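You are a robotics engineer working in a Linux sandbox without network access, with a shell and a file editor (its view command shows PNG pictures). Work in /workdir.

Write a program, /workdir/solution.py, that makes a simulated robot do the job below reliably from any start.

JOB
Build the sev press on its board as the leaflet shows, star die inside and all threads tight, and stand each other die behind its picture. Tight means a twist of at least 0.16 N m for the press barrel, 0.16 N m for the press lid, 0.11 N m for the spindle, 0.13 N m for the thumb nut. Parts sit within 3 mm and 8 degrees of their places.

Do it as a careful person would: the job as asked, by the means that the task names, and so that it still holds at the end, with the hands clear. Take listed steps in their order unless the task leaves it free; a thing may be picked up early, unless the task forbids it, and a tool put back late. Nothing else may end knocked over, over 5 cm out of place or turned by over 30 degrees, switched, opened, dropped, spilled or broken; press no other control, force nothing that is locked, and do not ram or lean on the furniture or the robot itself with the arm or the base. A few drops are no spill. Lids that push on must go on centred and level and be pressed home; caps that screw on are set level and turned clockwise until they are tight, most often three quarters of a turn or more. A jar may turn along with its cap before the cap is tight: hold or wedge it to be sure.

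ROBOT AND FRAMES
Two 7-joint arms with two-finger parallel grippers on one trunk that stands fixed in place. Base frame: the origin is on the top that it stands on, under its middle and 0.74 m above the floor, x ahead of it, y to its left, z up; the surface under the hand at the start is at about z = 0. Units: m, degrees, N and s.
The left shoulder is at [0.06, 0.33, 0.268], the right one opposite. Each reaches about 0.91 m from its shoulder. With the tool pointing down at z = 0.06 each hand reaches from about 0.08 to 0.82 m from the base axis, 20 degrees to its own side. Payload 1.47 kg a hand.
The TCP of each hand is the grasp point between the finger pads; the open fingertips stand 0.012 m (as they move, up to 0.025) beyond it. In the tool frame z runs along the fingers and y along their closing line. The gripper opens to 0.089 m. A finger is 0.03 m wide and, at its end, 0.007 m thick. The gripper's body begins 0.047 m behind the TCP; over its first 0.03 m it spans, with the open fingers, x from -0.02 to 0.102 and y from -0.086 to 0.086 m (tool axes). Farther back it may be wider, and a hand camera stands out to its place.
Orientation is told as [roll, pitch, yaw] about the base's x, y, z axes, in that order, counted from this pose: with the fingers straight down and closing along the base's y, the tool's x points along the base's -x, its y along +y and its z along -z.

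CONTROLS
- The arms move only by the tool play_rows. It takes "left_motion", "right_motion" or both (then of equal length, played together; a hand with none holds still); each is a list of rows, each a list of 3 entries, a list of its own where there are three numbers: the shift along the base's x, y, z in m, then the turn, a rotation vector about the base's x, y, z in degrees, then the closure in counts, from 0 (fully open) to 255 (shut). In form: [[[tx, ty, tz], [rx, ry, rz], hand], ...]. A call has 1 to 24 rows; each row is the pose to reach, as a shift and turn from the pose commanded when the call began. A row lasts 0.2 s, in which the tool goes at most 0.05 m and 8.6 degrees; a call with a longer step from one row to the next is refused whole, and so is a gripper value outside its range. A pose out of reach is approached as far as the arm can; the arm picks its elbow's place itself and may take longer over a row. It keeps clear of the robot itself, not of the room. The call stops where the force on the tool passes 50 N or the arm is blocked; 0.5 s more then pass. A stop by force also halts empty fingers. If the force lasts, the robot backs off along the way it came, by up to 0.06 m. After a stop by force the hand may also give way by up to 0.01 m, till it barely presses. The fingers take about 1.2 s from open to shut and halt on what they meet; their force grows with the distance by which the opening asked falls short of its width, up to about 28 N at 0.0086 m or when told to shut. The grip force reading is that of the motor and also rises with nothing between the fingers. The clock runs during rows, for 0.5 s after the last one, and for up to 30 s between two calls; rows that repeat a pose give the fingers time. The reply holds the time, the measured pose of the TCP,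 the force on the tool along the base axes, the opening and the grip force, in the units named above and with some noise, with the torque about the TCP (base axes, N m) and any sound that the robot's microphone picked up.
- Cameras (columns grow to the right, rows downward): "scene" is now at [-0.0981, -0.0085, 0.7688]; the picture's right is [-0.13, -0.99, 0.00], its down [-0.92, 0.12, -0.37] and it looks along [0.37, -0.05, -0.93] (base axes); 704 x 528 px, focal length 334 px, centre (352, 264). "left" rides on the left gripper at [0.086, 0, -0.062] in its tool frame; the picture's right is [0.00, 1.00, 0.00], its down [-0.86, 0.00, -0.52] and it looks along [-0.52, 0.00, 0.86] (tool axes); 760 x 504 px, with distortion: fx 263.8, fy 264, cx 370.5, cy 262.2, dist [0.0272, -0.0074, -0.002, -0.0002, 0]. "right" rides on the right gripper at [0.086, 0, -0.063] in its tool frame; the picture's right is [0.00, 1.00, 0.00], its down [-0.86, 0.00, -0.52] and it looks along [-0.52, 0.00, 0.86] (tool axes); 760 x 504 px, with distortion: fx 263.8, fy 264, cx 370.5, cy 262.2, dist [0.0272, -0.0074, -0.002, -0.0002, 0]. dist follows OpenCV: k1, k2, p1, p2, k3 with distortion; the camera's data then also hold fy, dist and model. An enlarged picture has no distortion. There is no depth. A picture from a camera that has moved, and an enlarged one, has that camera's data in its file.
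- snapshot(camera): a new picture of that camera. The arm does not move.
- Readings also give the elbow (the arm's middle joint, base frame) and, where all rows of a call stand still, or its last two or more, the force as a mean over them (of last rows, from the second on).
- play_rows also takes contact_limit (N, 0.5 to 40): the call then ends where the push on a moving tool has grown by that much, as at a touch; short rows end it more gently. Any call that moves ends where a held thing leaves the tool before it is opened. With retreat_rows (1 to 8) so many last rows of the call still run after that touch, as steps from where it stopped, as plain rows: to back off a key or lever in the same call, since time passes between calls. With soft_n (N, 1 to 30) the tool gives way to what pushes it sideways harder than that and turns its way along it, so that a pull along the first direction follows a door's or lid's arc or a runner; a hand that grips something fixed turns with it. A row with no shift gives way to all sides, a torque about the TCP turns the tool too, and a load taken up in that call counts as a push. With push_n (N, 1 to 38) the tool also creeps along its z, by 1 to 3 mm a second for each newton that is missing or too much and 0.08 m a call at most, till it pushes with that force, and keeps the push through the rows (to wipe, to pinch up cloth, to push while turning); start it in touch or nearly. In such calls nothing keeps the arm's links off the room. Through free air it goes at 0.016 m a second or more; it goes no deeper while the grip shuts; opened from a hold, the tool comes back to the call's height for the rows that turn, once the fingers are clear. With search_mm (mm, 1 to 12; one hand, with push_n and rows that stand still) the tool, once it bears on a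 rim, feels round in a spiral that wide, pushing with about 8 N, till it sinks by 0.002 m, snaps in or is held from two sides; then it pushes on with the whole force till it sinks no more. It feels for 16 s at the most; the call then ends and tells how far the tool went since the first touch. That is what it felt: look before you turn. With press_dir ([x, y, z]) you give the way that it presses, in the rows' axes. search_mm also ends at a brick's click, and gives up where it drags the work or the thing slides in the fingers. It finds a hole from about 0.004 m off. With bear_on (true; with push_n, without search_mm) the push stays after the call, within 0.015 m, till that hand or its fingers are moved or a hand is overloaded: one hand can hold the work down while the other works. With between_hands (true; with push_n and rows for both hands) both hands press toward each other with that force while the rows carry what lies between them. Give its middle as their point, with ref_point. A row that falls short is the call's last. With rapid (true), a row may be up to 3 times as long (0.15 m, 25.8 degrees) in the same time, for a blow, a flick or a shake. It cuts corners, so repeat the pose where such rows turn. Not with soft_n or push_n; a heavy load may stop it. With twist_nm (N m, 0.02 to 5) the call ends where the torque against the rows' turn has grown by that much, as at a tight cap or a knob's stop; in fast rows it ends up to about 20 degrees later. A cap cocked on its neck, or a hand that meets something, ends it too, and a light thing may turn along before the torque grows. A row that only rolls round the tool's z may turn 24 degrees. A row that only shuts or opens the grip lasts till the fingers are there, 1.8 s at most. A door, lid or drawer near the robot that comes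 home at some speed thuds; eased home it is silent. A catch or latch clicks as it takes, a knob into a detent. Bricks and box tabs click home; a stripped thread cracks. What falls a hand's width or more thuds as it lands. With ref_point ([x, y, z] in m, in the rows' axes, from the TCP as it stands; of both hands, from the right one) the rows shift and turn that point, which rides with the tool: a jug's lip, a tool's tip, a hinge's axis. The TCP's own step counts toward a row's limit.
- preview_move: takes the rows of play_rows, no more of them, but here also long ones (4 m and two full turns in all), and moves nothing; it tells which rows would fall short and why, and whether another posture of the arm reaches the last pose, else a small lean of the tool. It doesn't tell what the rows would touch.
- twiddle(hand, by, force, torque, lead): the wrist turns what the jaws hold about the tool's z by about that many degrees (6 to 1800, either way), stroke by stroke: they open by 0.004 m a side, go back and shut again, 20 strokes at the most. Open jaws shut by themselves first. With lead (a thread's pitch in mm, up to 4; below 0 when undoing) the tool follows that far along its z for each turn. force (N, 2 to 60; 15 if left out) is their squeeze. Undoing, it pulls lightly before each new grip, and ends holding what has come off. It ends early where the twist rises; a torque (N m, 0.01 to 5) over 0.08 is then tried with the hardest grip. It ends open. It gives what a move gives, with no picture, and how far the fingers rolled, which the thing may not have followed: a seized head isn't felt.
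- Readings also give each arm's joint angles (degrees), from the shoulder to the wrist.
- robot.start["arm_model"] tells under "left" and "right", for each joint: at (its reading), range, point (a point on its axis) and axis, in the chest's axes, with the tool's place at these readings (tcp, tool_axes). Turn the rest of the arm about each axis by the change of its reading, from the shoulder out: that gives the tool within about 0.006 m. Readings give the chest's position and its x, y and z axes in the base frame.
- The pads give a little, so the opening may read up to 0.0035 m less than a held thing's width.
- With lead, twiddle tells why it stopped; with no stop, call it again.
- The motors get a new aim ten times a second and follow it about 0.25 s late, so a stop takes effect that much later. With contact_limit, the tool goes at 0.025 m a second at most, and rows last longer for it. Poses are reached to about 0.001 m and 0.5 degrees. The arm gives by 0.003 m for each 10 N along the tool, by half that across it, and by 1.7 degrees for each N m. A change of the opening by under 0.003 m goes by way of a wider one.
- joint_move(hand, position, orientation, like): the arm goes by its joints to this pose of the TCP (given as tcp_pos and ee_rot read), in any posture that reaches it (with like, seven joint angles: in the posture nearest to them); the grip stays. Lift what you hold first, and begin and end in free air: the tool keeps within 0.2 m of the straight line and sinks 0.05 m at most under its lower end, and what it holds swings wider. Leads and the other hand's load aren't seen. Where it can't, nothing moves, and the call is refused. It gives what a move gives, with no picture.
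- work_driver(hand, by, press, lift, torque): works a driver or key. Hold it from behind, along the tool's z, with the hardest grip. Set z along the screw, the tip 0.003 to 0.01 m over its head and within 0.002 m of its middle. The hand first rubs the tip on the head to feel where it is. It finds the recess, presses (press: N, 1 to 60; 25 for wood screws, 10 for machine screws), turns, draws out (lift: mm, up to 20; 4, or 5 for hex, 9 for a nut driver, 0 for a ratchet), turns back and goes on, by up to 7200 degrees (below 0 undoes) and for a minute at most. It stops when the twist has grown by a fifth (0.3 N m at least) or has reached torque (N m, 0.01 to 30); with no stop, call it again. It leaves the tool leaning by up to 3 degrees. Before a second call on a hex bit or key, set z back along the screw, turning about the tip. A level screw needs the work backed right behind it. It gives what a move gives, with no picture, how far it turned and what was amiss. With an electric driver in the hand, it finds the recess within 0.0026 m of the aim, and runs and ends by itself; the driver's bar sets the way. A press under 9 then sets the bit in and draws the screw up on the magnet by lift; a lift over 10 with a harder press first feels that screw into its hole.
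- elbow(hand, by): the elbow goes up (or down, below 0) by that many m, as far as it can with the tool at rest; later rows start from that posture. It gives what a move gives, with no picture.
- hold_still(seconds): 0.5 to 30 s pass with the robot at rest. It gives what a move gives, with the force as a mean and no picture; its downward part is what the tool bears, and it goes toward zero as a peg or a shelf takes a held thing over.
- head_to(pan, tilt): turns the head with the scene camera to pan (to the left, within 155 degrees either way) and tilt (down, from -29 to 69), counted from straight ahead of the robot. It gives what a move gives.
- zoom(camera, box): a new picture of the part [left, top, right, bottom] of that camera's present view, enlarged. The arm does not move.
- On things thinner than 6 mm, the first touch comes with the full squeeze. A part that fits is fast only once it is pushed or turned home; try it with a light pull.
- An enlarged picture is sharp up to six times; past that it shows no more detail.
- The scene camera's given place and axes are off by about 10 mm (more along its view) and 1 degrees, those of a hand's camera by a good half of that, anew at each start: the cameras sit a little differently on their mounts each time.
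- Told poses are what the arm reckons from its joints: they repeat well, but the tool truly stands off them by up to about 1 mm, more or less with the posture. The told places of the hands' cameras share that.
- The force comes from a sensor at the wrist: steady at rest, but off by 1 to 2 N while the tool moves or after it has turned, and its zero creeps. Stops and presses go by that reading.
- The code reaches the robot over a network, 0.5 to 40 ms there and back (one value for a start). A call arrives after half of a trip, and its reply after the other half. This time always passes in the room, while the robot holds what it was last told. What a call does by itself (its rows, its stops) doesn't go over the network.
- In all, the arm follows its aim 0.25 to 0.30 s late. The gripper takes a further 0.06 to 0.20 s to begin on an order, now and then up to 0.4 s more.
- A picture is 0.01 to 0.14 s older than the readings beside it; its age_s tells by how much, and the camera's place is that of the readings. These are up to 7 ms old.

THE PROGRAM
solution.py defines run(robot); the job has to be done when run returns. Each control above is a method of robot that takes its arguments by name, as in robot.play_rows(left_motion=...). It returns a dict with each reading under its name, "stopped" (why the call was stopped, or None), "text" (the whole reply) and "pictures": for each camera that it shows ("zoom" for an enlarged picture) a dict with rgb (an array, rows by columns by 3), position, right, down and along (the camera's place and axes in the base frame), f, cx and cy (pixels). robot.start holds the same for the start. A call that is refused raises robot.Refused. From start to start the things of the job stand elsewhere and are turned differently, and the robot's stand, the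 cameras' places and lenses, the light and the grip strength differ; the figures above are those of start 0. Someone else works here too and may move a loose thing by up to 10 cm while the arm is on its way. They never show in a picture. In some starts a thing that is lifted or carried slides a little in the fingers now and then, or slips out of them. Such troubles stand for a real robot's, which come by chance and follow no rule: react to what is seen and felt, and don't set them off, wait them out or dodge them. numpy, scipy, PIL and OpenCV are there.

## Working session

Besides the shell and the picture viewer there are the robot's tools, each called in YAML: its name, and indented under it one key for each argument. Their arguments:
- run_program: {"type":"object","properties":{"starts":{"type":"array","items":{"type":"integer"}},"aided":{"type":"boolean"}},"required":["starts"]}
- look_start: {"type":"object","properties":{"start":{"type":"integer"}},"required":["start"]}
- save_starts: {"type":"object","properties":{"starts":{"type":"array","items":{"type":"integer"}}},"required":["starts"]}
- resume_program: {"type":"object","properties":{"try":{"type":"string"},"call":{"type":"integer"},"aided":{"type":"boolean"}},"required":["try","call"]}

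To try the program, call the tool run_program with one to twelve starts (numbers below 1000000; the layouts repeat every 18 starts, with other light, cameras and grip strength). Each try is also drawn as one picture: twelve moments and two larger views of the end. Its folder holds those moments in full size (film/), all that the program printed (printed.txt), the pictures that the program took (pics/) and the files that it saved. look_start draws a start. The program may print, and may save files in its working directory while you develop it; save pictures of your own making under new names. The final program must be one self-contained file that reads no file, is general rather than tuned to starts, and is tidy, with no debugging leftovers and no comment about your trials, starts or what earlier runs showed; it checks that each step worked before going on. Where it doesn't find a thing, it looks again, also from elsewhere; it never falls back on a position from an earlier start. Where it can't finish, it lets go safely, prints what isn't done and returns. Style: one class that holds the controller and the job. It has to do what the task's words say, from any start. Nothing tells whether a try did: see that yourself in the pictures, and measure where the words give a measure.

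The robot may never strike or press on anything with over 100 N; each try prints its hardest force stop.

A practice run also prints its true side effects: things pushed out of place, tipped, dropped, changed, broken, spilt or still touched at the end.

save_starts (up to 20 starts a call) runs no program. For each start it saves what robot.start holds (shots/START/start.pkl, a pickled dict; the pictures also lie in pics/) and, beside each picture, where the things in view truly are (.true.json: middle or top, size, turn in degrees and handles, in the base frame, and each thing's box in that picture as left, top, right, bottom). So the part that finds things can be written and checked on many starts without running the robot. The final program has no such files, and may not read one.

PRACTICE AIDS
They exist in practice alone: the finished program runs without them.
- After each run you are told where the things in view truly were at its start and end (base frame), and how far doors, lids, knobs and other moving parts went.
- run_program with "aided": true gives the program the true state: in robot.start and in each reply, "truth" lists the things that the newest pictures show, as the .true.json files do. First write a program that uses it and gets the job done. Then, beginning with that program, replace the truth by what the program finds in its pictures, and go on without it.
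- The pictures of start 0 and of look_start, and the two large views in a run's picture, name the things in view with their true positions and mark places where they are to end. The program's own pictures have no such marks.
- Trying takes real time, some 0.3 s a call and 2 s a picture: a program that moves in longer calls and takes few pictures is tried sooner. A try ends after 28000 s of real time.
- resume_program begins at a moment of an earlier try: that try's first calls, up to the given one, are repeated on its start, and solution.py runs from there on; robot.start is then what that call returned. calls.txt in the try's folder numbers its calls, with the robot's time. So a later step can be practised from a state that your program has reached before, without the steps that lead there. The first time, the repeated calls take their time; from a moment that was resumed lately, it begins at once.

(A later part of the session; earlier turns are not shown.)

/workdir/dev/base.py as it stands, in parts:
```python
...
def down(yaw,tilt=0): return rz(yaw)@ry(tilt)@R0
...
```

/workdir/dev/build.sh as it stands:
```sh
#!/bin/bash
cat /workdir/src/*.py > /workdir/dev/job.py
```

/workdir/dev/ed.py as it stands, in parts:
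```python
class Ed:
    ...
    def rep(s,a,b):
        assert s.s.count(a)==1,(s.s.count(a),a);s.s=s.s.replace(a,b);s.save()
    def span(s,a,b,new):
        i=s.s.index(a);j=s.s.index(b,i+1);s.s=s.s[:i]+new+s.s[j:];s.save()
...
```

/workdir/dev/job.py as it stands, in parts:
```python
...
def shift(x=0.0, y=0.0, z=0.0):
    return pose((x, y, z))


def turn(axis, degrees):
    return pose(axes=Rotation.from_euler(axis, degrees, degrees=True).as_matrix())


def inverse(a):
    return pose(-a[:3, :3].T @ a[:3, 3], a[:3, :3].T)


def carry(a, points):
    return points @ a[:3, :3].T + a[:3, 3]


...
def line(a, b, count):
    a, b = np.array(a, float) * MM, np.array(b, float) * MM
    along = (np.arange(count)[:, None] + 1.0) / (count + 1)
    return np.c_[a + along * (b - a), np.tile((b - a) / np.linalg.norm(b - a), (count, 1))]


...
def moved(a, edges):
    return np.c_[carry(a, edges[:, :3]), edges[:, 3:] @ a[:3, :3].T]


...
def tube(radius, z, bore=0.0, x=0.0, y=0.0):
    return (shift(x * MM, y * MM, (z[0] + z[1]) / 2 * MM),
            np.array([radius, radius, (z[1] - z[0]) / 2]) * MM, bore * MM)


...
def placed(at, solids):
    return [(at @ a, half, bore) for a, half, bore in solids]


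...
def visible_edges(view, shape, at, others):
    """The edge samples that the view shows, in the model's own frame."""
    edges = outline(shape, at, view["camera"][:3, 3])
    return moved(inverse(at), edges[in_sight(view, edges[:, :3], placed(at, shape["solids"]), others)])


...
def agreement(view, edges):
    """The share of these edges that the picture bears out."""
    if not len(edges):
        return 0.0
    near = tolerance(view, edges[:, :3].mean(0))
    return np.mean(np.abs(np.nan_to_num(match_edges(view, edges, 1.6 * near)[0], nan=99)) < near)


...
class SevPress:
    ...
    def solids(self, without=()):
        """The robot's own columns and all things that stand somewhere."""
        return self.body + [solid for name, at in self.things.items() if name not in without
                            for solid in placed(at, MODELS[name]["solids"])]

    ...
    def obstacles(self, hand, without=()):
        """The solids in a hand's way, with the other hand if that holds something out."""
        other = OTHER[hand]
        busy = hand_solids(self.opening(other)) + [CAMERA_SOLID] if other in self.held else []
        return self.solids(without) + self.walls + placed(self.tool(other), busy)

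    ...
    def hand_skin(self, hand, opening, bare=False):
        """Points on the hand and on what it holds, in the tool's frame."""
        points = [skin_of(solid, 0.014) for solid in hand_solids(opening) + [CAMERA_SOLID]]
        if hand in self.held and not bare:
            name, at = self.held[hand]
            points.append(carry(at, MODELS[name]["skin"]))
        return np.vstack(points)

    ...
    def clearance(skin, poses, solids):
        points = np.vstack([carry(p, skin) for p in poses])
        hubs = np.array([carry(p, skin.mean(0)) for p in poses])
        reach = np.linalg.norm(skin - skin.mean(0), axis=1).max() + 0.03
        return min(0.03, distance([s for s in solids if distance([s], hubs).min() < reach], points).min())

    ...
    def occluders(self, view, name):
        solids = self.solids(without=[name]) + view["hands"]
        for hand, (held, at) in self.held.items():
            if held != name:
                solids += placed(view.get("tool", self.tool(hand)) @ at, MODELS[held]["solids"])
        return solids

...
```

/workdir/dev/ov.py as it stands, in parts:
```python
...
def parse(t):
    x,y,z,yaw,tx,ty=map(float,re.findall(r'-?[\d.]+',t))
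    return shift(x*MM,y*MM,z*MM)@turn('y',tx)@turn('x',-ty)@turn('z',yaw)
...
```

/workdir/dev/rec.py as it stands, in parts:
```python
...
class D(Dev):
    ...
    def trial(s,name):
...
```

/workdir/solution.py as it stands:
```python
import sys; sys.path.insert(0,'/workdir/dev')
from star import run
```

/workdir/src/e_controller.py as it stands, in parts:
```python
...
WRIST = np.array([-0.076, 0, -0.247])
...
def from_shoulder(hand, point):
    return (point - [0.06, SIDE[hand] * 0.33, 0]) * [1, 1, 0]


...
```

```bash
cd /workdir; cat src/c_vision.py src/d_arm.py
```

```text
# ---------------------------------------------------------------- pictures
# A view is a dict: rgb, camera (its pose: right, down, along), f and centre, and what is worked
# out from the picture when it is first needed.

def told_camera(picture):
    axes = np.array([picture["right"], picture["down"], picture["along"]]).T
    return pose(picture["position"], Rotation.from_matrix(axes).as_matrix())


def pixels(view, seen):
    """The pixels of points that are given in the camera's frame."""
    return seen[..., :2] / np.maximum(seen[..., 2:], 1e-3) * view["f"] + view["centre"]


def project(view, points):
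    return pixels(view, carry(inverse(view["camera"]), points))


def inside(view, at, margin=3):
    height, width = view["rgb"].shape[:2]
    return (at[..., 0] > margin) & (at[..., 0] < width - margin) & (at[..., 1] > margin) & (at[..., 1] < height - margin)


def pixel_size(view, point):
    return max(carry(inverse(view["camera"]), point)[2], 0.02) / view["f"]


def sample(image, at):
    at = np.clip(at, -9, 9999).astype(np.float32)
    return np.concatenate([cv2.remap(image, part[..., 0], part[..., 1], cv2.INTER_LINEAR)
                           for part in np.array_split(at, 1 + len(at) // 30000)])


def smooth(view):
    if "smooth" not in view:
        view["smooth"] = cv2.GaussianBlur(16 * np.sqrt(view["rgb"].astype(np.float32)), (0, 0), 0.9)
    return view["smooth"]


def edge_field(view, blur):
    """Two channels that tell, by doubled angles, how clear an edge is at each pixel and how it runs."""
    if "field" not in view:
        gx, gy = (cv2.Sobel(smooth(view), cv2.CV_32F, *order) / 8 for order in ((1, 0), (0, 1)))
        xx, yy, xy = (gx * gx).sum(2), (gy * gy).sum(2), (gx * gy).sum(2)
        view["field"] = np.dstack([xx - yy, 2 * xy]) / (xx + yy + 9)[..., None]
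    return cv2.GaussianBlur(view["field"], (0, 0), blur)


def colours(view):
    """For each colour, how well each pixel matches it, judged against the table's own colour."""
    if "colours" not in view:
        log = np.log(cv2.GaussianBlur(view["rgb"].astype(np.float32), (0, 0), 0.8) + 8)
        tones = np.dstack([log[..., 0] - log[..., 2], log[..., 1] - log[..., 2], log.mean(2)])
        spots = project(view, np.array([(x, y, 0) for x in np.arange(0, 0.62, 0.01) for y in np.arange(-0.6, 0.6, 0.01)]))
        spots = spots[inside(view, spots)]
        table = sample(tones, spots[None])[0] if len(spots) > 50 else tones[::9, ::9].reshape(-1, 3)
        tones -= np.median(table[table[:, 0] <= np.percentile(table[:, 0], 10) + 0.15], axis=0)
        warmth, yellow, light = np.moveaxis(tones, 2, 0)

        def ramp(value, nought, one):
            return np.clip((value - nought) / (one - nought), 0, 1).astype(np.float32)

        warm, share = ramp(warmth, 0.45, 0.7), yellow / np.maximum(warmth, 0.3)
        brass, white = warm * ramp(share, 0.52, 0.6), ramp(light, 0.35, 0.5) * ramp(warmth, 0.6, 0.45)
        view["colours"] = dict(
            light=light, table=ramp(np.abs(warmth), 0.28, 0.16), warm=warm, brass=brass, shiny=np.minimum(brass + white, 1),
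            red=ramp(warmth, 0.45, 0.6) * ramp(share, 0.42, 0.33), bright=ramp(light, 0.1, 0.4) * ramp(warmth, 0.25, 0.4),
            grey=ramp(warmth, 0.17, 0.28) * ramp(warmth, 0.75, 0.55) * ramp(light, -0.3, 0), white=white)
    return view["colours"]


def table_bounds(view):
    """The near right and the far left corner of the table's top."""
    spots = square_grid(1.1, 0.01).reshape(221, 221, 3)
    at = project(view, spots)
    mask = (sample(colours(view)["table"], at) > 0.5) & inside(view, at)
    labels = cv2.connectedComponents(cv2.morphologyEx(mask.astype(np.uint8), cv2.MORPH_OPEN, np.ones((3, 3))))[1]
    own = labels[(np.linalg.norm(spots - [0.35, 0, 0], axis=2) < 0.3) & (labels > 0)]
    return np.percentile(spots[np.isin(labels, own), :2], [0.2, 99.8], axis=0)


def outline(shape, at, eye):
    """A model's edges at this pose, with the lines where its round walls turn away from the eye."""
    edges = [shape["edges"]]
    x, y, _ = carry(inverse(at), eye) / MM
    for radius, low, high in shape["limbs"]:
        if np.hypot(x, y) > 1.2 * radius:
            for side in (-1, 1):
                a = np.arctan2(y, x) + side * np.arccos(radius / np.hypot(x, y))
                foot = radius * np.cos(a), radius * np.sin(a)
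                edges.append(line((*foot, low), (*foot, high), 3 + round((high - low) / 6)))
    return moved(at, np.vstack(edges))


def in_sight(view, points, own, others, count=32):
    """Which points are in the picture and hidden neither by their own solids nor by others."""
    rays = view["camera"][:3, 3] - points
    lengths = np.linalg.norm(rays, axis=1)
    close = np.tile(np.geomspace(0.001, 0.04, count), (len(points), 1))
    steps = np.c_[close, np.linspace(0.045, np.clip(lengths - 0.03, 0.045, 0.35), count).T]
    along = points[:, None] + (rays / lengths[:, None])[:, None] * steps[..., None]
    middle = along.mean(0)
    spread = np.linalg.norm(along - middle, axis=2).max(0)
    others = [solid for solid in others if (distance([solid], middle) < spread + 0.003).any()]
    return (inside(view, project(view, points)) & (distance(own, along) > -0.3 * MM).all(1)
            & (distance(others, along) > np.minimum(0.05 * steps, 1.5 * MM) - 0.5 * MM).all(1))


def visible_edges(view, shape, at, others):
    """The edge samples that the view shows, in the model's own frame."""
    edges = outline(shape, at, view["camera"][:3, 3])
    return moved(inverse(at), edges[in_sight(view, edges[:, :3], placed(at, shape["solids"]), others)])


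def normals(view, edges):
    along = project(view, edges[:, :3] + 1e-4 * edges[:, 3:]) - project(view, edges[:, :3])
    along /= np.linalg.norm(along, axis=1)[:, None] + 1e-12
    return np.c_[along[:, 1], -along[:, 0]]


def edge_score(view, edges, offsets, field):
    """How well these edges lie on the picture's edges, for each of the offsets."""
    x, y = normals(view, edges).T
    seen = carry(inverse(view["camera"]), edges[:, :3]) + (offsets @ view["camera"][:3, :3])[:, None]
    found = sample(field, pixels(view, seen))
    return (found[..., 0] * (x * x - y * y) + found[..., 1] * 2 * x * y).mean(1)


def paint_score(view, shape, at, offsets):
    """How well a model's colours match the picture, for each of the offsets."""
    score = np.ones(len(offsets))
    for colour, points in shape["paint"]:
        seen = carry(inverse(view["camera"]) @ at, points) + (offsets @ view["camera"][:3, :3])[:, None]
        score *= sample(colours(view)[colour], pixels(view, seen)).mean(1)
    return score


def square_grid(reach, step):
    ticks = np.arange(-int(reach / step), int(reach / step) + 1) * step
    return np.array([(x, y, 0) for x in ticks for y in ticks])


def search_edges(view, edges, at, reach, swing, plane=np.eye(3)):
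    """The pose, within reach along the plane and within swing degrees about its normal, that fits best."""
    size = pixel_size(view, carry(at, edges[:, :3].mean(0)))
    arm = np.linalg.norm(np.cross(edges[:, :3] @ at[:3, :3].T, plane[:, 2]), axis=1).max()
    edges = edges[::1 + len(edges) // 160]
    while True:
        step = max(reach / 12, 1.5 * size)
        angle = np.degrees(1.5 * step / arm)
        offsets, field, trials = square_grid(reach, step) @ plane.T, edge_field(view, step / size / 2), []
        for k in range(-int(swing / angle), int(swing / angle) + 1):
            turned = nudged(at, np.r_[0, 0, 0, plane[:, 2] * np.radians(k * angle)])
            scores = edge_score(view, moved(turned, edges), offsets, field)
            trials.append((scores.max(), pose(offsets[scores.argmax()]) @ turned))
        at = max(trials, key=lambda trial: trial[0])[1]
        if step <= 3 * size:
            return at
        reach, swing = 2.5 * step, min(swing, 1.5 * angle)


def match_edges(view, edges, reach):
    """For each sample the gap in pixels to the picture's edge (nan if none), and how it changes
    as the sample shifts."""
    at, across = project(view, edges[:, :3]), normals(view, edges)
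    along = np.c_[-across[:, 1], across[:, 0]]
    steps = np.arange(-reach - 1.5, reach + 1.6, 0.5)
    profile = sum(sample(smooth(view), (at + k * along)[:, None] + across[:, None] * steps[:, None]) for k in (-1.5, 0, 1.5))
    slope = np.linalg.norm(profile[:, 2:] - profile[:, :-2], axis=2) / 3
    before, peak, after, steps = slope[:, :-2], slope[:, 1:-1], slope[:, 2:], steps[2:-2]
    merit = np.sqrt(peak) * np.exp(-0.5 * (steps / reach) ** 2) * ((peak >= before) & (peak >= after) & (peak > 2.5))
    best = np.arange(len(at)), merit.argmax(1)
    gap = steps[best[1]] + 0.25 * (before - after)[best] / np.minimum((before - 2 * peak + after)[best], -1e-6)
    seen = carry(inverse(view["camera"]), edges[:, :3])
    change = np.c_[across, -(across * seen[:, :2]).sum(1) / seen[:, 2]] * view["f"] / seen[:, 2:]
    return np.where(merit[best] > 0, gap, np.nan), change @ view["camera"][:3, :3].T


def edge_equations(view, edges, about, reach):
    """Weighted normal equations for the step about a point that brings the edges onto the picture's."""
    gap, change = match_edges(view, edges, reach)
    found, gap = ~np.isnan(gap), np.nan_to_num(gap)
    rows = np.c_[change, np.cross(edges[:, :3] - about, change)]
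    weights = found / (1 + (gap / (0.3 * reach)) ** 2) ** 2 * min(1, 60 / len(edges)) / (0.25 * reach) ** 2
    return rows.T * weights @ rows, rows.T * weights @ gap


def tolerance(view, point):
    """How many pixels an edge may be off its model and still count."""
    return max(1.2, 0.3 * MM / pixel_size(view, point))


def agreement(view, edges):
    """The share of these edges that the picture bears out."""
    if not len(edges):
        return 0.0
    near = tolerance(view, edges[:, :3].mean(0))
    return np.mean(np.abs(np.nan_to_num(match_edges(view, edges, 1.6 * near)[0], nan=99)) < near)


def fit_edges(sights, at, prior, slack, reaches=(4, 4, 3, 3, 2, 2, 1.6, 1.6)):
    """Refines a pose on (view, edges) pairs; slack tells how far it may stray from the prior (a 6 x 6
    covariance). Gives the pose and its agreement with the pictures."""
    nears = [tolerance(view, carry(at, edges[:, :3].mean(0))) for view, edges in sights]
    stiffness = np.linalg.inv(slack)
    for reach in reaches:
        matrices, vectors = zip(*[edge_equations(view, moved(at, edges), at[:3, 3], reach * near)
                                  for (view, edges), near in zip(sights, nears)])
        at = nudged(at, np.linalg.solve(sum(matrices) + stiffness, sum(vectors) + stiffness @ step_between(at, prior)))
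    return at, np.mean([agreement(view, moved(at, edges)) for view, edges in sights])


def slack_of(millimetres, degrees, axes=np.eye(3)):
    """A covariance from the likely errors along and about these axes."""
    both = np.kron(np.eye(2), axes)
    return both @ np.diag(np.r_[np.array(millimetres) * MM, np.radians(degrees)] ** 2) @ both.T


def candidates(view, shape, rests, spots, count):
    """The poses on these spots where a model's colours match best, for each way it may rest."""
    spots = spots[inside(view, project(view, spots + shape["middle"][2] * UP))]
    found = []
    for rest, period in rests if len(spots) else ():
        angle = max(np.degrees(0.008 / shape["radius"]), 3)
        for yaw in np.arange(0, period, angle) if period else [0]:
            at = turn("z", yaw) @ rest
            scores = paint_score(view, shape, at, spots)
            found += [(scores[i], pose(spots[i]) @ at) for i in np.argsort(-scores)[:60] if scores[i] > 0.12]
    best = []
    for score, at in sorted(found, key=lambda item: -item[0]):
        if len(best) < count and all(np.linalg.norm(at[:3, 3] - other[:3, 3]) > 0.4 * shape["radius"] for other in best):
            best.append(at)
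    return best


def detect(view, shape, rests, spots, others, depth_error):
    """The best match of a model in a view, as (merit, pose), or None."""
    best = None
    for guess in candidates(view, shape, rests, spots, 4):
        edges = visible_edges(view, shape, guess, others)
        if len(edges) < 0.25 * len(shape["edges"]) or distance(others, carry(guess, shape["middle"])) < 0:
            continue
        at = search_edges(view, edges, guess, 0.012, np.degrees(0.016 / shape["radius"]))
        at, share = fit_edges([(view, edges)], at, at, slack_of((5, 5, depth_error), (0.3, 0.3, 5)))
        eye = view["camera"][:3, 3]
        merit = share * paint_score(view, shape, at, np.zeros((1, 3)))[0] ** 0.5
        at[:3, 3] = eye + (at[:3, 3] - eye) * (eye[2] - guess[2, 3]) / (eye[2] - at[2, 3])
        if best is None or merit > best[0]:
            best = merit, at
    return best


def attitudes(shape):
    """Turns that are spread over all the ways in which a part may lie."""
    step = np.clip(np.degrees(0.008 / shape["radius"]), 9, 22.5)
    for tilt in np.linspace(0, shape["tilts"], 1 + round(shape["tilts"] / step)):
        count = round(360 * max(np.sin(np.radians(tilt)), shape["period"] > 0) / step)
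        for yaw, twist in itertools.product(np.linspace(0, 360, max(count, 1), endpoint=False), {0, shape["period"] / 2}):
            yield turn("z", yaw) @ turn("y", tilt) @ turn("z", twist)


def silhouette(view, solids):
    """The pixels that these solids cover."""
    mask = np.zeros(view["rgb"].shape[:2], np.uint8)
    for piece in itertools.chain(*map(convex_pieces, solids)):
        seen = carry(inverse(view["camera"]), piece)
        corners = pixels(view, seen[seen[:, 2] > 0.01]).round().astype(np.int32)
        if len(corners):
            cv2.fillConvexPoly(mask, cv2.convexHull(corners), 1)
    return mask


def coarser(view, point, size):
    """A copy of a view whose pixels are of this size at a point."""
    scale = min(1, pixel_size(view, point) / size)
    rgb, paint = (cv2.resize(view[key], None, fx=scale, fy=scale, interpolation=cv2.INTER_AREA) for key in ("rgb", "paint"))
    return dict(rgb=rgb, paint=paint, f=view["f"] * scale, centre=(view["centre"] + 0.5) * scale - 0.5,
                camera=view["camera"], others=view["others"])


def paint_at(view, points):
    at = project(view, points)
    return np.where(inside(view, at, 0), sample(view["paint"], at), 0.5)


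def on_level(view, at, height):
    """The points at this height that these pixels show."""
    rays = np.c_[(at - view["centre"]) / view["f"], np.ones(len(at))] @ view["camera"][:3, :3].T
    return view["camera"][:3, 3] + rays * (height - view["camera"][2, 3]) / np.minimum(rays[:, 2:], -1e-3)


def thinned(edges, spacing):
    """Edge samples that are about evenly far apart."""
    return edges[np.sort(np.unique((edges[:, :3] / spacing).round(), axis=0, return_index=True)[1])]


def metal_centre(views, shape, point, radius):
    """The middle of the largest lump of strange metal that the views agree on within radius of a point, or None."""
    grid = square_grid(radius, 0.004) + point * [1, 1, 0]
    grid = grid[:, None] + np.arange(max(0.001, point[2] - radius), point[2] + radius, 0.004)[:, None] * UP
    votes = np.prod([paint_at(view, grid) for view in views], axis=0)
    lump, votes = grid[votes > 0.45], votes[votes > 0.45]
    if len(lump) < 8:
        return None
    lump, votes = (values[::1 + len(values) // 600] for values in (lump, votes))
    gaps = np.linalg.norm(lump[:, None] - lump, axis=2) / shape["radius"]
    return np.average(lump, axis=0, weights=votes * (gaps[(np.exp(-gaps ** 2) @ votes).argmax()] < 1.4))


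def lying_poses(views, shape, centre):
    """The likeliest poses, no two alike, of a part that lies anyhow at about this centre; more of them for a small part."""
    step, reach = np.clip(shape["radius"] / 14, 0.0015, 0.003), 0.4 * shape["radius"] + 0.006
    fields = [edge_field(view, 0.6 * step / pixel_size(view, centre)) for view in views]
    grid, found = square_grid(reach, step) + centre * [1, 1, 0], []
    for axes in attitudes(shape):
        centred = axes @ pose(-shape["core"].mean(0))
        lowest = max(-carry(centred, shape["skin"])[:, 2].min(), centre[2] - reach)
        heights = np.arange(lowest, max(lowest + step, centre[2] + reach), 2.5 * step)
        spots = (grid + heights[:, None, None] * UP).reshape(-1, 3)
        covered = np.mean([paint_at(view, carry(centred, shape["core"]) + spots[:, None]).mean(1) for view in views], axis=0)
        chosen = np.argsort(-covered)[:300]
        at, scores = pose(spots[chosen[0]]) @ centred, 0.5 * covered[chosen]
        for view, field in zip(views, fields) if covered.max() > 0.25 else ():
            edges = thinned(outline(shape, at, view["camera"][:3, 3]), 1.5 * step)
            edges = edges[in_sight(view, edges[:, :3], placed(at, shape["solids"]), [], 8)]
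            if len(edges) > 15:
                scores += edge_score(view, edges, spots[chosen] - spots[chosen[0]], field) / len(views)
        found.append((scores.max(), pose(spots[chosen[scores.argmax()]]) @ centred))
    best = []
    for _, at in sorted(found, key=lambda item: -item[0]):
        if len(best) < 1.4 / shape["radius"] and sum(at[:3, 2] @ other[:3, 2] > 0.87 for other in best) < 4:
            best.append(at)
    return best


def fit_lying(views, shape, guess, rounds):
    """Fits a part freely in several views, in rounds of shrinking reaches."""
    at = guess
    for reaches in rounds:
        sights = [(view, visible_edges(view, shape, at, view["others"])) for view in views]
        sights = [(view, thinned(edges, min(shape["radius"] / 12, 0.003))) for view, edges in sights if len(edges) > 15]
        if sights:
            at, _ = fit_edges(sights, at, guess, slack_of((8, 8, 8), (15, 15, 15)), reaches)
    return at


def lying_merit(view, shape, at, strictness):
    """How well a pose explains a view: by its edges, by how much of it shows as metal and by how little metal is left over."""
    edges, core = visible_edges(view, shape, at, view["others"]), carry(at, shape["core"])
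    core = core[in_sight(view, core, [], view["others"])]
    if len(edges) < 15 or not len(core):
        return 0.0
    middle = carry(at, shape["middle"])
    near = (view["paint"] > 0.75) & (silhouette(view, [rod(middle, middle + MM * UP, 1.2 * shape["radius"])]) > 0)
    some = 0.2 * (shape["radius"] / pixel_size(view, middle)) ** 2
    explained = (silhouette(view, placed(at, shape["solids"]))[near].sum() + some) / (near.sum() + some)
    lines = edge_score(view, moved(at, thinned(edges, min(shape["radius"] / 12, 0.003))), np.zeros((1, 3)), edge_field(view, 1))[0]
    return lines * np.sqrt(explained) * np.mean(paint_at(view, core[None]) > 0.25) ** strictness
# ---------------------------------------------------------------- the arms

def spin(axis, radians):
    cross = np.array([[0, -axis[2], axis[1]], [axis[2], 0, -axis[0]], [-axis[1], axis[0], 0]])
    return np.eye(3) + np.sin(radians) * cross + (1 - np.cos(radians)) * cross @ cross


def arm_chain(arm, angles):
    """The tool's pose, and the joints' points and axes, at these joint angles."""
    a, points, axes = arm["chest"], [], []
    for point, axis, angle in zip(arm["point"], arm["axis"], np.radians(angles - arm["at"])):
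        points.append(carry(a, point))
        axes.append(a[:3, :3] @ axis)
        turned = spin(axis, angle)
        a = a @ pose(point - turned @ point, turned)
    return a @ arm["tool"], np.array(points), np.array(axes)


def arm_solve(arm, target, angles, wrist=None):
    """Joint angles near the given ones for this tool pose, with joint 5 near wrist if that is
    given; None if there are none. The joints' ranges aren't heeded."""
    angles = np.array(angles, float)
    for _ in range(60):
        tool, points, axes = arm_chain(arm, angles)
        miss = step_between(tool, target) * [1, 1, 1, 0.3, 0.3, 0.3]
        jacobian = np.r_[np.cross(axes, tool[:3, 3] - points).T, 0.3 * axes.T]
        if wrist is not None:
            jacobian = np.r_[jacobian, [[0, 0, 0.002, 0, 0, 0, 0], [0, 0, 0, 0, 0.006, 0, 0]]]
            miss = np.r_[miss, np.radians([-0.002 * angles[2], 0.006 * (wrist - angles[4])])]
        step = np.degrees(np.linalg.solve(jacobian.T @ jacobian + 2e-5 * np.eye(7), jacobian.T @ miss))
        angles += step * min(1, 20 / (np.abs(step).max() + 1e-9))
        if np.abs(step).max() < 0.1:
            break
    return angles if np.linalg.norm(miss[:6]) < 0.002 else None


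def joint_room(arm, angles):
    """How many degrees each joint is from the end of its range."""
    return np.minimum(angles - arm["range"][:, 0], arm["range"][:, 1] - angles)


def segment_points(a, b, count):
    return a + np.linspace(0, 1, count)[:, None] * (b - a)


def between(a, b, length, degrees):
    """Evenly spaced poses from a (left out) to b."""
    step = step_between(a, b)
    count = max(1, int(np.ceil(max(np.linalg.norm(step[:3]) / length, np.degrees(np.linalg.norm(step[3:])) / degrees) - 1e-6)))
    return [nudged(a, step * (i + 1) / count) for i in range(count)]


def along(start, waypoints, length, degrees):
    legs = [(a, b) for a, b in zip([start] + waypoints, waypoints) if not np.allclose(a, b)]
    return [p for a, b in legs for p in between(a, b, length, degrees)] or [start]


def as_rows(start, poses, closure):
    steps = [step_between(start, p) for p in poses]
    return [[s[:3].tolist(), np.degrees(s[3:]).tolist(), closure] for s in steps]
```

```bash
cd /workdir; dev/build.sh; python3 - <<'E'
import ast,re,collections
src=open('dev/job.py').read();t=ast.parse(src)
names=collections.Counter()
for n in ast.walk(t):
    if isinstance(n,ast.Name) and isinstance(n.ctx,ast.Load): names[n.id]+=1
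    if isinstance(n,ast.Attribute) and isinstance(n.ctx,ast.Load): names[n.attr]+=1
for n in t.body:
    if isinstance(n,ast.FunctionDef) and not names[n.name]: print('unused fn',n.name)
    if isinstance(n,ast.Assign):
        for x in n.targets:
            if isinstance(x,ast.Name) and not names[x.id]: print('unused const',x.id)
    if isinstance(n,ast.ClassDef):
        for m in n.body:
            if isinstance(m,ast.FunctionDef) and not names[m.name]: print('unused method',m.name)
for f in ast.walk(t):
    if isinstance(f,ast.FunctionDef):
        loads={n.id for n in ast.walk(f) if isinstance(n,ast.Name) and isinstance(n.ctx,ast.Load)}
        stores={n.id for n in ast.walk(f) if isinstance(n,ast.Name) and isinstance(n.ctx,ast.Store)}|{a.arg for a in f.args.args}
        u=stores-loads-{'_','self'}
        if u: print(f.name,'unused local',u)
import builtins
defined={n.name for n in ast.walk(t) if isinstance(n,(ast.FunctionDef,ast.ClassDef))}|{n.id for n in ast.walk(t) if isinstance(n,ast.Name) and isinstance(n.ctx,ast.Store)}|{a.arg for n in ast.walk(t) if isinstance(n,ast.arguments) for a in n.args+n.kwonlyargs+([n.vararg] if n.vararg else [])+([n.kwarg] if n.kwarg else [])}|{a.asname or a.name for n in ast.walk(t) if isinstance(n,(ast.Import,ast.ImportFrom)) for a in n.names}|{n.name for n in ast.walk(t) if isinstance(n,ast.ExceptHandler)}
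print('undefined',{n.id for n in ast.walk(t) if isinstance(n,ast.Name) and isinstance(n.ctx,ast.Load)}-defined-set(dir(builtins)))
meths={m.name for n in t.body if isinstance(n,ast.ClassDef) for m in n.body if isinstance(m,ast.FunctionDef)}
attrs={n.attr for n in ast.walk(t) if isinstance(n,ast.Attribute) and isinstance(n.value,ast.Name) and n.value.id=='self' and isinstance(n.ctx,ast.Store)}
print('undef attr',{n.attr for n in ast.walk(t) if isinstance(n,ast.Attribute) and isinstance(n.value,ast.Name) and n.value.id=='self'}-meths-attrs)
print('max line',max(map(len,src.split('\n'))), sum(len(l)>140 for l in src.split('\n')))
E
grep -n -i -E "start [0-9]|run [0-9]|trial|debug|truth|open\(" dev/job.py | head; grep -n -B2 -A1 "^# -----" dev/job.py | head -50
```

```text
unused method __init__
unused fn run
candidates unused local {'score'}
search unused local {'merit'}
undefined set()
undef attr set()
max line 151 10
461:        offsets, field, trials = square_grid(reach, step) @ plane.T, edge_field(view, step / size / 2), []
465:            trials.append((scores.max(), pose(offsets[scores.argmax()]) @ turned))
466:        at = max(trials, key=lambda trial: trial[0])[1]
20-
21-
22:# ---------------------------------------------------------------- poses
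23-
--
71-
72-
73:# ---------------------------------------------------------------- models
74-# An edge is an array of samples (point, tangent). A solid is (pose, half sizes, bore), a box where
--
309-
310-
311:# ---------------------------------------------------------------- pictures
312-# A view is a dict: rgb, camera (its pose: right, down, along), f and centre, and what is worked
--
667-    lines = edge_score(view, moved(at, thinned(edges, min(shape["radius"] / 12, 0.003))), np.zeros((1, 3)), edge_field(view, 1))[0]
668-    return lines * np.sqrt(explained) * np.mean(paint_at(view, core[None]) > 0.25) ** strictness
669:# ---------------------------------------------------------------- the arms
670-
--
729-
730-
731:# ---------------------------------------------------------------- the job
732-
```

```bash
cd /workdir; printf '\n\n' >> src/c_vision.py; dev/build.sh; awk 'length>132{print FILENAME":"FNR": "$0}' src/*.py
```

```text
src/b_models.py:197:         [tube(30, (0, 12), 26.5), tube(30, (12, 15.7), 5.3), tube(12.2, (15.7, 26), 5.3), tube(12.2, (26, 27.8), 6.8)], limbs=[(30, 2, 14)],
src/e_controller.py:276:                     after = [pose(np.r_[p[:2], np.clip(0.2, target[2, 3], b[2])], target[:3, :3]) for p in (b, target[:, 3])] + after
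src/e_controller.py:415:         return abs(off) / 90 + 8 * abs(np.linalg.norm(from_shoulder(hand, carry(tool, WRIST * UP))) - 0.4) + 80 * max(0, 0.07 - passing)
src/e_controller.py:426:             half = lens["size"] / 2 * np.clip(2 * lens["f"] * radius * np.linalg.norm(seen) / seen[2] ** 2 / lens["size"][1], 1 / 6, 1)
src/e_controller.py:474:             placed(self.things["board"], MODELS["board"]["solids"]), self.solids(without=[name, *WOODEN]) + pictures + leaflet, view["hands"] + arms))
src/e_controller.py:480:         metal = cv2.morphologyEx(cv2.morphologyEx((metal > 0.6).astype(np.uint8), cv2.MORPH_OPEN, np.ones((3, 3))), cv2.MORPH_CLOSE, brush)
src/e_controller.py:572:         guesses += [] if centre is None else [fit_lying(rough, shape, at, ((7, 5, 4), (4, 3, 2))) for at in lying_poses(rough, shape, centre)]
src/e_controller.py:589:         places = [place for place in haunts if np.linalg.norm((place[0] - near)[:2]) < 0.04] + [(near + top / 2 * UP, 0.08 + top / 3)]
src/e_controller.py:592:             points = sorted((point for view in views for point in self.strays(view, name)), key=lambda point: np.linalg.norm(point - near))
src/f_job.py:46:             spots = [self.things["die holder"] @ shift(x=x, z=0.0294) @ turn("z", 90) @ STANDING for x in (-0.09, -0.03, 0.03, 0.09)]
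src/f_job.py:118:         return any(np.linalg.norm((tool - other)[:3, 3]) < 0.006 and abs(tool[:3, 1] @ other[:3, 1]) > 0.95 for other in self.blocked)
src/f_job.py:125:             room = min(self.clearance(self.hand_skin(hand, opening * MM, bare=True), [tool, shift(z=0.03) @ tool], self.obstacles(hand, touched)),
src/f_job.py:209:         enough = max(FOUND, 0.1 + agreement(view, moved(guess, visible_edges(view, MODELS[name], guess, self.occluders(view, name)))))
src/f_job.py:211:             at, share = self.measure(view, name, shift(z=-sag) @ guess, 0.008, 3, slack_of((2, 0.5, 2), (0.4, 2, 0.5), axes), axes[:, [2, 0, 1]])
src/f_job.py:227:         slide = max(slides, key=lambda slide: min(0.01, self.clearance(MODELS["die holder"]["skin"], [slide @ self.things["die holder"]], others)))
src/f_job.py:248:                         yield at if MODELS[name]["period"] else middle @ inverse(spot), down @ turn("y", lean) @ shift(z=-short * MM), width
src/f_job.py:262:         return [(costs[i], pose(heights[i] * UP, Rotation.align_vectors([UP], [ups[i]])[0].as_matrix())) for i in np.argsort(costs)[:4]]
src/f_job.py:265:         """The cost of fitting a part that is held in this way, and what comes first: "fit", "pass" to the other hand or "lay" down."""
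src/f_job.py:298:         options = [(cost + self.strain(hand, tool) / 2 + 16 / margin + {"fit": stretch[hand], "pass": stretch[OTHER[hand]], "lay": 0}[way],
src/f_job.py:334:             room = self.clearance(skin, [pose(share * way + 0.003 * UP) @ tool for share in (0, 0.5, 1)], self.obstacles(hand, [name]) + [TABLE])
src/f_job.py:344:         self.move(hand, pose(way) @ self.aim[hand], length=0.001 + np.linalg.norm(way) / 40, rest=3, push_n=4, soft_n=12, press_dir=[0, 0, -1])
src/f_job.py:356:         choices = self.ranked([(hand, self.things["parts holder"] @ tool, 0) for tool in on_post], GRIPS["die ring"].width, ["parts holder"])
src/f_job.py:365:                     self.steer(hand, shift(z=(self.tool(hand) - tool)[2, 3]) @ tool @ pose(-1.5 * low_side), length=0.002, contact_limit=3)
src/f_job.py:376:         spots = spots[(spots[:, 0] > 0.19) & self.on_table(spots, 0.12) & (distance(self.solids(), spots + 0.01 * UP) > MODELS[name]["radius"] + 0.04)]
src/f_job.py:425:             if name == "star die" and (np.abs(carry(inverse(self.things["die ring"]), self.things[name][:3, 3])) < [0.015, 0.015, 0.02]).all():
src/f_job.py:544:         self.steer(hand, pointing_down(place if at is None else np.r_[at[:2, 3], place[2]], tool_yaw(self.aim[hand])), contact_limit=6)
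src/f_job.py:612:             fit, _ = fit_edges([(view, edges)], search_edges(view, edges, at @ turn("z", yaw), 0.001, 5), at @ turn("z", yaw), RESTING)
```

```bash
cd /workdir; cp dev/job.py /tmp/job_before_wrap.py; python3 - <<'E'
import glob,re,io,tokenize
LIM=130
def wrap(line):
    # break inside brackets at the shallowest comma / for / + that leaves both halves short
    if line.strip().startswith('"""'): return [line]
    stack=[];cands=[];instr=None
    ind=len(line)-len(line.lstrip())
    for i,c in enumerate(line):
        if instr:
            if c==instr: instr=None
            continue
        if c=='"': instr=c;continue
        if c in '([{': stack.append(i)
        elif c in ')]}':
            if stack: stack.pop()
        else:
            col=stack[-1]+1 if stack else None
            if c==',' and line[i+1:i+2]==' ': cands.append((len(stack),i+1,col,0))
            elif line[i:i+5]==' for ': cands.append((len(stack),i,col,-0.5))
            elif line[i:i+3] in(' + ',' & ') : cands.append((len(stack),i,col,0.3))
    best=None
    for d,i,col,pen in cands:
        if col is None: continue
        a=line[:i].rstrip();b=' '*col+line[i:].lstrip()
        if len(a)<=LIM and len(b)<=LIM:
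            k=(d+pen,abs(len(a)-len(b)))
            if best is None or k<best[0]: best=(k,[a,b])
    return best[1] if best else [line]
for f in sorted(glob.glob('src/*.py')):
    out=[]
    for l in open(f).read().split('\n'):
        w=wrap(l) if len(l)>132 else [l]
        if len(l)>132: print(f);print('\n'.join(w))
        out+=w
    open(f,'w').write('\n'.join(out))
E
dev/build.sh; python3 -c "
import ast
print(ast.dump(ast.parse(open('/tmp/job_before_wrap.py').read()))==ast.dump(ast.parse(open('/workdir/dev/job.py').read())))"
```

```text
src/b_models.py
        [tube(30, (0, 12), 26.5), tube(30, (12, 15.7), 5.3),
         tube(12.2, (15.7, 26), 5.3), tube(12.2, (26, 27.8), 6.8)], limbs=[(30, 2, 14)],
src/e_controller.py
                    after = [pose(np.r_[p[:2], np.clip(0.2, target[2, 3], b[2])], target[:3, :3])
                             for p in (b, target[:, 3])] + after
src/e_controller.py
        return abs(off) / 90 + 8 * abs(np.linalg.norm(from_shoulder(hand,
                                                                    carry(tool, WRIST * UP))) - 0.4) + 80 * max(0, 0.07 - passing)
src/e_controller.py
            half = lens["size"] / 2 * np.clip(2 * lens["f"] * radius * np.linalg.norm(seen) / seen[2] ** 2 / lens["size"][1],
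                                              1 / 6, 1)
src/e_controller.py
            placed(self.things["board"],
                   MODELS["board"]["solids"]), self.solids(without=[name, *WOODEN]) + pictures + leaflet, view["hands"] + arms))
src/e_controller.py
        metal = cv2.morphologyEx(cv2.morphologyEx((metal > 0.6).astype(np.uint8), cv2.MORPH_OPEN, np.ones((3, 3))),
                                 cv2.MORPH_CLOSE, brush)
src/e_controller.py
        guesses += [] if centre is None else [fit_lying(rough, shape, at, ((7, 5, 4), (4, 3, 2)))
                                              for at in lying_poses(rough, shape, centre)]
src/e_controller.py
        places = [place
                  for place in haunts if np.linalg.norm((place[0] - near)[:2]) < 0.04] + [(near + top / 2 * UP, 0.08 + top / 3)]
src/e_controller.py
            points = sorted((point for view in views for point in self.strays(view, name)),
                            key=lambda point: np.linalg.norm(point - near))
src/f_job.py
            spots = [self.things["die holder"] @ shift(x=x, z=0.0294) @ turn("z", 90) @ STANDING
                     for x in (-0.09, -0.03, 0.03, 0.09)]
src/f_job.py
        return any(np.linalg.norm((tool - other)[:3, 3]) < 0.006 and abs(tool[:3, 1] @ other[:3, 1]) > 0.95
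                   for other in self.blocked)
src/f_job.py
            room = min(self.clearance(self.hand_skin(hand, opening * MM, bare=True),
                                      [tool, shift(z=0.03) @ tool], self.obstacles(hand, touched)),
src/f_job.py
        enough = max(FOUND,
                     0.1 + agreement(view, moved(guess, visible_edges(view, MODELS[name], guess, self.occluders(view, name)))))
src/f_job.py
            at, share = self.measure(view, name, shift(z=-sag) @ guess, 0.008, 3,
                                     slack_of((2, 0.5, 2), (0.4, 2, 0.5), axes), axes[:, [2, 0, 1]])
src/f_job.py
        slide = max(slides, key=lambda slide: min(0.01, self.clearance(MODELS["die holder"]["skin"],
                                                                       [slide @ self.things["die holder"]], others)))
src/f_job.py
                        yield at if MODELS[name]["period"] else middle @ inverse(spot), down @ turn("y", lean) @ shift(z=-short * MM), width
src/f_job.py
        return [(costs[i], pose(heights[i] * UP, Rotation.align_vectors([UP], [ups[i]])[0].as_matrix()))
                for i in np.argsort(costs)[:4]]
src/f_job.py
        """The cost of fitting a part that is held in this way, and what comes first: "fit", "pass" to the other hand or "lay" down."""
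src/f_job.py
        options = [(cost + self.strain(hand, tool) / 2 + 16 / margin
                    + {"fit": stretch[hand], "pass": stretch[OTHER[hand]], "lay": 0}[way],
src/f_job.py
            room = self.clearance(skin, [pose(share * way + 0.003 * UP) @ tool for share in (0, 0.5, 1)],
                                  self.obstacles(hand, [name]) + [TABLE])
src/f_job.py
        self.move(hand, pose(way) @ self.aim[hand], length=0.001 + np.linalg.norm(way) / 40,
                  rest=3, push_n=4, soft_n=12, press_dir=[0, 0, -1])
src/f_job.py
        choices = self.ranked([(hand, self.things["parts holder"] @ tool, 0) for tool in on_post],
                              GRIPS["die ring"].width, ["parts holder"])
src/f_job.py
                    self.steer(hand, shift(z=(self.tool(hand) - tool)[2, 3]) @ tool @ pose(-1.5 * low_side),
                               length=0.002, contact_limit=3)
src/f_job.py
        spots = spots[(spots[:, 0] > 0.19) & self.on_table(spots, 0.12)
                      & (distance(self.solids(), spots + 0.01 * UP) > MODELS[name]["radius"] + 0.04)]
src/f_job.py
            if name == "star die" and (np.abs(carry(inverse(self.things["die ring"]), self.things[name][:3, 3])) < [0.015, 0.015,
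                                                                                                                    0.02]).all():
src/f_job.py
        self.steer(hand, pointing_down(place if at is None else np.r_[at[:2, 3], place[2]], tool_yaw(self.aim[hand])),
                   contact_limit=6)
src/f_job.py
            fit, _ = fit_edges([(view, edges)], search_edges(view, edges, at @ turn("z", yaw), 0.001, 5),
                               at @ turn("z", yaw), RESTING)
True
```

```bash
cd /workdir/dev; python3 - <<'E'
from ed import Ed
b=Ed('b')
b.rep('''tube(30, (12, 15.7), 5.3),
         tube(12.2, (15.7, 26), 5.3), tube(12.2, (26, 27.8), 6.8)], limbs=[(30, 2, 14)],''','''tube(30, (12, 15.7), 5.3), tube(12.2, (15.7, 26), 5.3), tube(12.2, (26, 27.8), 6.8)],
        limbs=[(30, 2, 14)],''')
e=Ed('e')
e.span('        return abs(off) / 90 + 8','\n\n    # ---- seeing','''        reach = np.linalg.norm(from_shoulder(hand, carry(tool, WRIST * UP)))
        return abs(off) / 90 + 8 * abs(reach - 0.4) + 80 * max(0, 0.07 - passing)''') if False else None
E
cat ed.py; grep -n -A2 "abs(off) / 90" ../src/e_controller.py
```

```text
class Ed:
    def __init__(s,f): s.p='/workdir/src/'+{'a':'a_geometry','b':'b_models','c':'c_vision','d':'d_arm','e':'e_controller','f':'f_job'}[f]+'.py';s.s=open(s.p).read()
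    def rep(s,a,b):
        assert s.s.count(a)==1,(s.s.count(a),a);s.s=s.s.replace(a,b);s.save()
    def span(s,a,b,new):
        i=s.s.index(a);j=s.s.index(b,i+1);s.s=s.s[:i]+new+s.s[j:];s.save()
    def save(s):
        open(s.p,'w').write(s.s)
        import os;os.system('/workdir/dev/build.sh')
416:        return abs(off) / 90 + 8 * abs(np.linalg.norm(from_shoulder(hand,
417-                                                                    carry(tool, WRIST * UP))) - 0.4) + 80 * max(0, 0.07 - passing)
418-
```

```bash
cd /workdir/dev; python3 - <<'E'
from ed import Ed
e=Ed('e')
e.span('        return abs(off) / 90 + 8','\n\n    # ---- seeing','''        reach = np.linalg.norm(from_shoulder(hand, carry(tool, WRIST * UP)))
        return abs(off) / 90 + 8 * abs(reach - 0.4) + 80 * max(0, 0.07 - passing)''')
e.span('            half = lens["size"] / 2 * np.clip(','\n            middle = np.clip(pixels','''            span = 2 * lens["f"] * radius * np.linalg.norm(seen) / seen[2] ** 2
            half = lens["size"] / 2 * np.clip(span / lens["size"][1], 1 / 6, 1)''')
e.rep('''            placed(self.things["board"],
                   MODELS["board"]["solids"]), self.solids(without=[name, *WOODEN]) + pictures + leaflet, view["hands"] + arms))''','''            placed(self.things["board"], MODELS["board"]["solids"]),
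            self.solids(without=[name, *WOODEN]) + pictures + leaflet, view["hands"] + arms))''')
e.rep('''        metal = cv2.morphologyEx(cv2.morphologyEx((metal > 0.6).astype(np.uint8), cv2.MORPH_OPEN, np.ones((3, 3))),
                                 cv2.MORPH_CLOSE, brush)
''','''        metal = cv2.morphologyEx((metal > 0.6).astype(np.uint8), cv2.MORPH_OPEN, np.ones((3, 3)))
        metal = cv2.morphologyEx(metal, cv2.MORPH_CLOSE, brush)
''')
e.rep('''        places = [place
                  for place in haunts if np.linalg.norm((place[0] - near)[:2]) < 0.04] + [(near + top / 2 * UP, 0.08 + top / 3)]
''','''        places = [place for place in haunts if np.linalg.norm((place[0] - near)[:2]) < 0.04]
        places.append((near + top / 2 * UP, 0.08 + top / 3))
''')
e.rep('for merit, at, name in sorted(found, key','for _, at, name in sorted(found, key')
c=Ed('c')
c.rep('for score, at in sorted(found, key','for _, at in sorted(found, key')
c.rep('offsets, field, trials = square_grid','offsets, field, matches = square_grid')
c.rep('trials.append((scores.max()','matches.append((scores.max()')
c.rep('at = max(trials, key=lambda trial: trial[0])[1]','at = max(matches, key=lambda match: match[0])[1]')
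f=Ed('f')
f.rep('''            room = min(self.clearance(self.hand_skin(hand, opening * MM, bare=True),
                                      [tool, shift(z=0.03) @ tool], self.obstacles(hand, touched)),
''','''            skin = self.hand_skin(hand, opening * MM, bare=True)
            room = min(self.clearance(skin, [tool, shift(z=0.03) @ tool], self.obstacles(hand, touched)),
''')
f.rep('''        enough = max(FOUND,
                     0.1 + agreement(view, moved(guess, visible_edges(view, MODELS[name], guess, self.occluders(view, name)))))
''','''        edges = visible_edges(view, MODELS[name], guess, self.occluders(view, name))
        enough = max(FOUND, 0.1 + agreement(view, moved(guess, edges)))
''')
f.rep('''        slide = max(slides, key=lambda slide: min(0.01, self.clearance(MODELS["die holder"]["skin"],
                                                                       [slide @ self.things["die holder"]], others)))
''','''        skin, at = MODELS["die holder"]["skin"], self.things["die holder"]
        slide = max(slides, key=lambda slide: min(0.01, self.clearance(skin, [slide @ at], others)))
''')
f.rep('''                        yield at if MODELS[name]["period"] else middle @ inverse(spot), down @ turn("y", lean) @ shift(z=-short * MM), width
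''','''                        tips = down @ turn("y", lean) @ shift(z=-short * MM)
                        yield at if MODELS[name]["period"] else middle @ inverse(spot), tips, width
''')
f.rep('''"""The cost of fitting a part that is held in this way, and what comes first: "fit", "pass" to the other hand or "lay" down."""''','''"""The cost of fitting a part that is held in this way, and what comes first: "fit", "pass" to the
        other hand or "lay" down."""''')
f.rep('''            if name == "star die" and (np.abs(carry(inverse(self.things["die ring"]), self.things[name][:3, 3])) < [0.015, 0.015,
                                                                                                                    0.02]).all():
''','''            offset = carry(inverse(self.things[SEATS[name].mate]), self.things[name][:3, 3])
            if name == "star die" and (np.abs(offset) < [0.015, 0.015, 0.02]).all():
''')
E
cd ..; awk 'length>132{print FILENAME":"FNR": "$0}' src/*.py; cat dev/fake.py | head -80
```

```text
"""kinematic dry run of the recovery planners on random fallen poses"""
import sys;sys.path.insert(0,'/workdir/dev')
from why import *
import multiprocessing as mp,warnings;warnings.simplefilter('ignore')
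class F(SevPress):
    def setq(s,h,q):
        t=arm_chain(s.arms[h],q)[0];s.readings[h+'_joint angles']=list(q);s.readings[h+'_tcp_pos']=t[:3,3];s.readings[h+'_ee_rot']=Rotation.from_matrix((t@turn('y',180))[:3,:3]).as_euler('xyz',degrees=True);s.aim[h]=t
    def play(s,h,poses,**o):
        q=s.angles(h)
        for p in poses[::2]+poses[-1:]:
            q=arm_solve(s.arms[h],p,q)
            if q is None: raise LookupError('short')
        s.setq(h,q);s.aim[h]=poses[-1]
        s.readings[h+'_grip_width']=s.width[h] if s.closure[h]==SHUT else 0.0893*(1-s.closure[h]/SHUT)
    def swing(s,h,q): s.setq(h,q)
    def in_reach(s,h,w): return s.follow(h,s.angles(h),w) is not None
    def locate(s,*a): return True
    def check_hold(s,h): pass
def lying(s,name,rng,kind):
    sh=MODELS[name];home=s.things.pop(name)
    R={'side':turn('y',{'piston':103,'spindle':84}.get(name,90)),'inv':turn('x',180),'flat':np.eye(4),'edge':turn('x',90),'lean':turn('y',25)}[kind]
    if name=='die ring' and kind=='side': R=turn('x',90)
    for _ in range(300):
        at=turn('z',rng.uniform(0,360))@R@pose(-sh['middle']);at=pose(np.r_[home[:2,3]+rng.uniform(-.08,.08,2),-carry(at,sh['skin'])[:,2].min()])@at
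        if distance(s.solids(),carry(at,sh['skin'])).min()>0.003: return at
        if name in SPARE_DIES and rng.uniform()<.3:
            at=shift(z=.0181)@at
            if distance(s.solids(),carry(at,sh['skin'])).min()>0 and distance(s.solids(),at[:3,3])<0.002: return at
CASES=[('thumb nut','side'),('thumb nut','inv'),('die ring','side'),('die ring','inv'),('press lid','side'),('press lid','inv'),('press barrel','side'),('piston','side'),('spindle','side'),('cross handle','edge'),('star die','flat'),('fine die','flat'),('ribbon die','flat')]
def lean(t): return '%d/%d'%(np.degrees(np.arctan2(t[2,0],-t[2,2])),np.degrees(np.arcsin(t[2,1])))
def one(a):
    k,(name,kind)=a;rng=np.random.default_rng(k);order=list(SPARE_DIES+PRESS)
    m=mk(k,order[:order.index(name)]);s=F(R(k));s.things=m.things;s.slots=m.slots;s.built=m.built;s.table=np.array([[-.15,-.75],[.78,.7]])
    for h in HANDS: s.setq(h,s.parking(h)[1])
    s.things[name]=at=lying(s,name,rng,kind);t0=time.time()
    out='%2d %-12s %-4s r%3d gap%3d '%(k,name,kind,min(np.linalg.norm(from_shoulder(h,at[:3,3])) for h in HANDS)*1000,1000*distance(s.solids([name]),carry(at,MODELS[name]['skin'])).min())
    try:
        h=s.pick_up(name)
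        if h is None:
            w=s.way_out(name);s.drag(name);return out+'DRAG %s %.0fs'%((w*1000).round(),time.time()-t0)
        w=s.held[h][1];c=carry(w,HOLDS[name][0].spot[:3,3])*1000;way=s.outlook(name,w,s.width[h]*1000)[1]
        out+='%s w%.0f lean %s x%.0f d%.1f %s %.0fs '%(h[0],s.width[h]*1000,lean(s.aim[h]),c[0],finger_tip(s.width[h])*1000-c[2],way,time.time()-t0)
        if way=='pass': g=s.hand_over(h);out+='-> %s %s'%(ps(s.aim[g]),s.angles(h).round())
        elif way=='lay':
            s.set_down(h);p=s.aim[h]@shift(z=.07)@w;out+='-> lean %s tilt %.0f drop %.0f'%(lean(s.aim[h]),angle_between(p[:3,2],UP),1+1000*carry(p,MODELS[name]['skin'])[:,2].min())
    except (RuntimeError,LookupError) as e: out+='FAIL '+str(e)
    return out+' %.0fs'%(time.time()-t0)
if __name__=='__main__':
    jobs=[(k,c) for c in CASES for k in eval(sys.argv[1]) if len(sys.argv)<4 or any(a in ' '.join(c) for a in sys.argv[3:])]
    with mp.Pool(2) as p: rs=p.map(one,jobs,1)
    for r in rs:
        if sys.argv[2]=='all' or 'FAIL' in r or 'DRAG' in r: print(r)
    print(len(rs),'cases; longest',max(int(r.split()[-1][:-1]) for r in rs))
```

```bash
cd /workdir; dev/build.sh; cp dev/job.py solution.py; rm -rf /tmp/src_044; cp -r src /tmp/src_044; export OMP_NUM_THREADS=1 OPENBLAS_NUM_THREADS=1; time python3 dev/fake.py "[0]" bad nut star; wc -l solution.py
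```

```text
 0 thumb nut    side r316 gap  5 DRAG [35. 35.  0.] 4s
3 cases; longest 8
2157 solution.py
real	0m9.393s
user	0m17.126s
sys	0m0.149s
```

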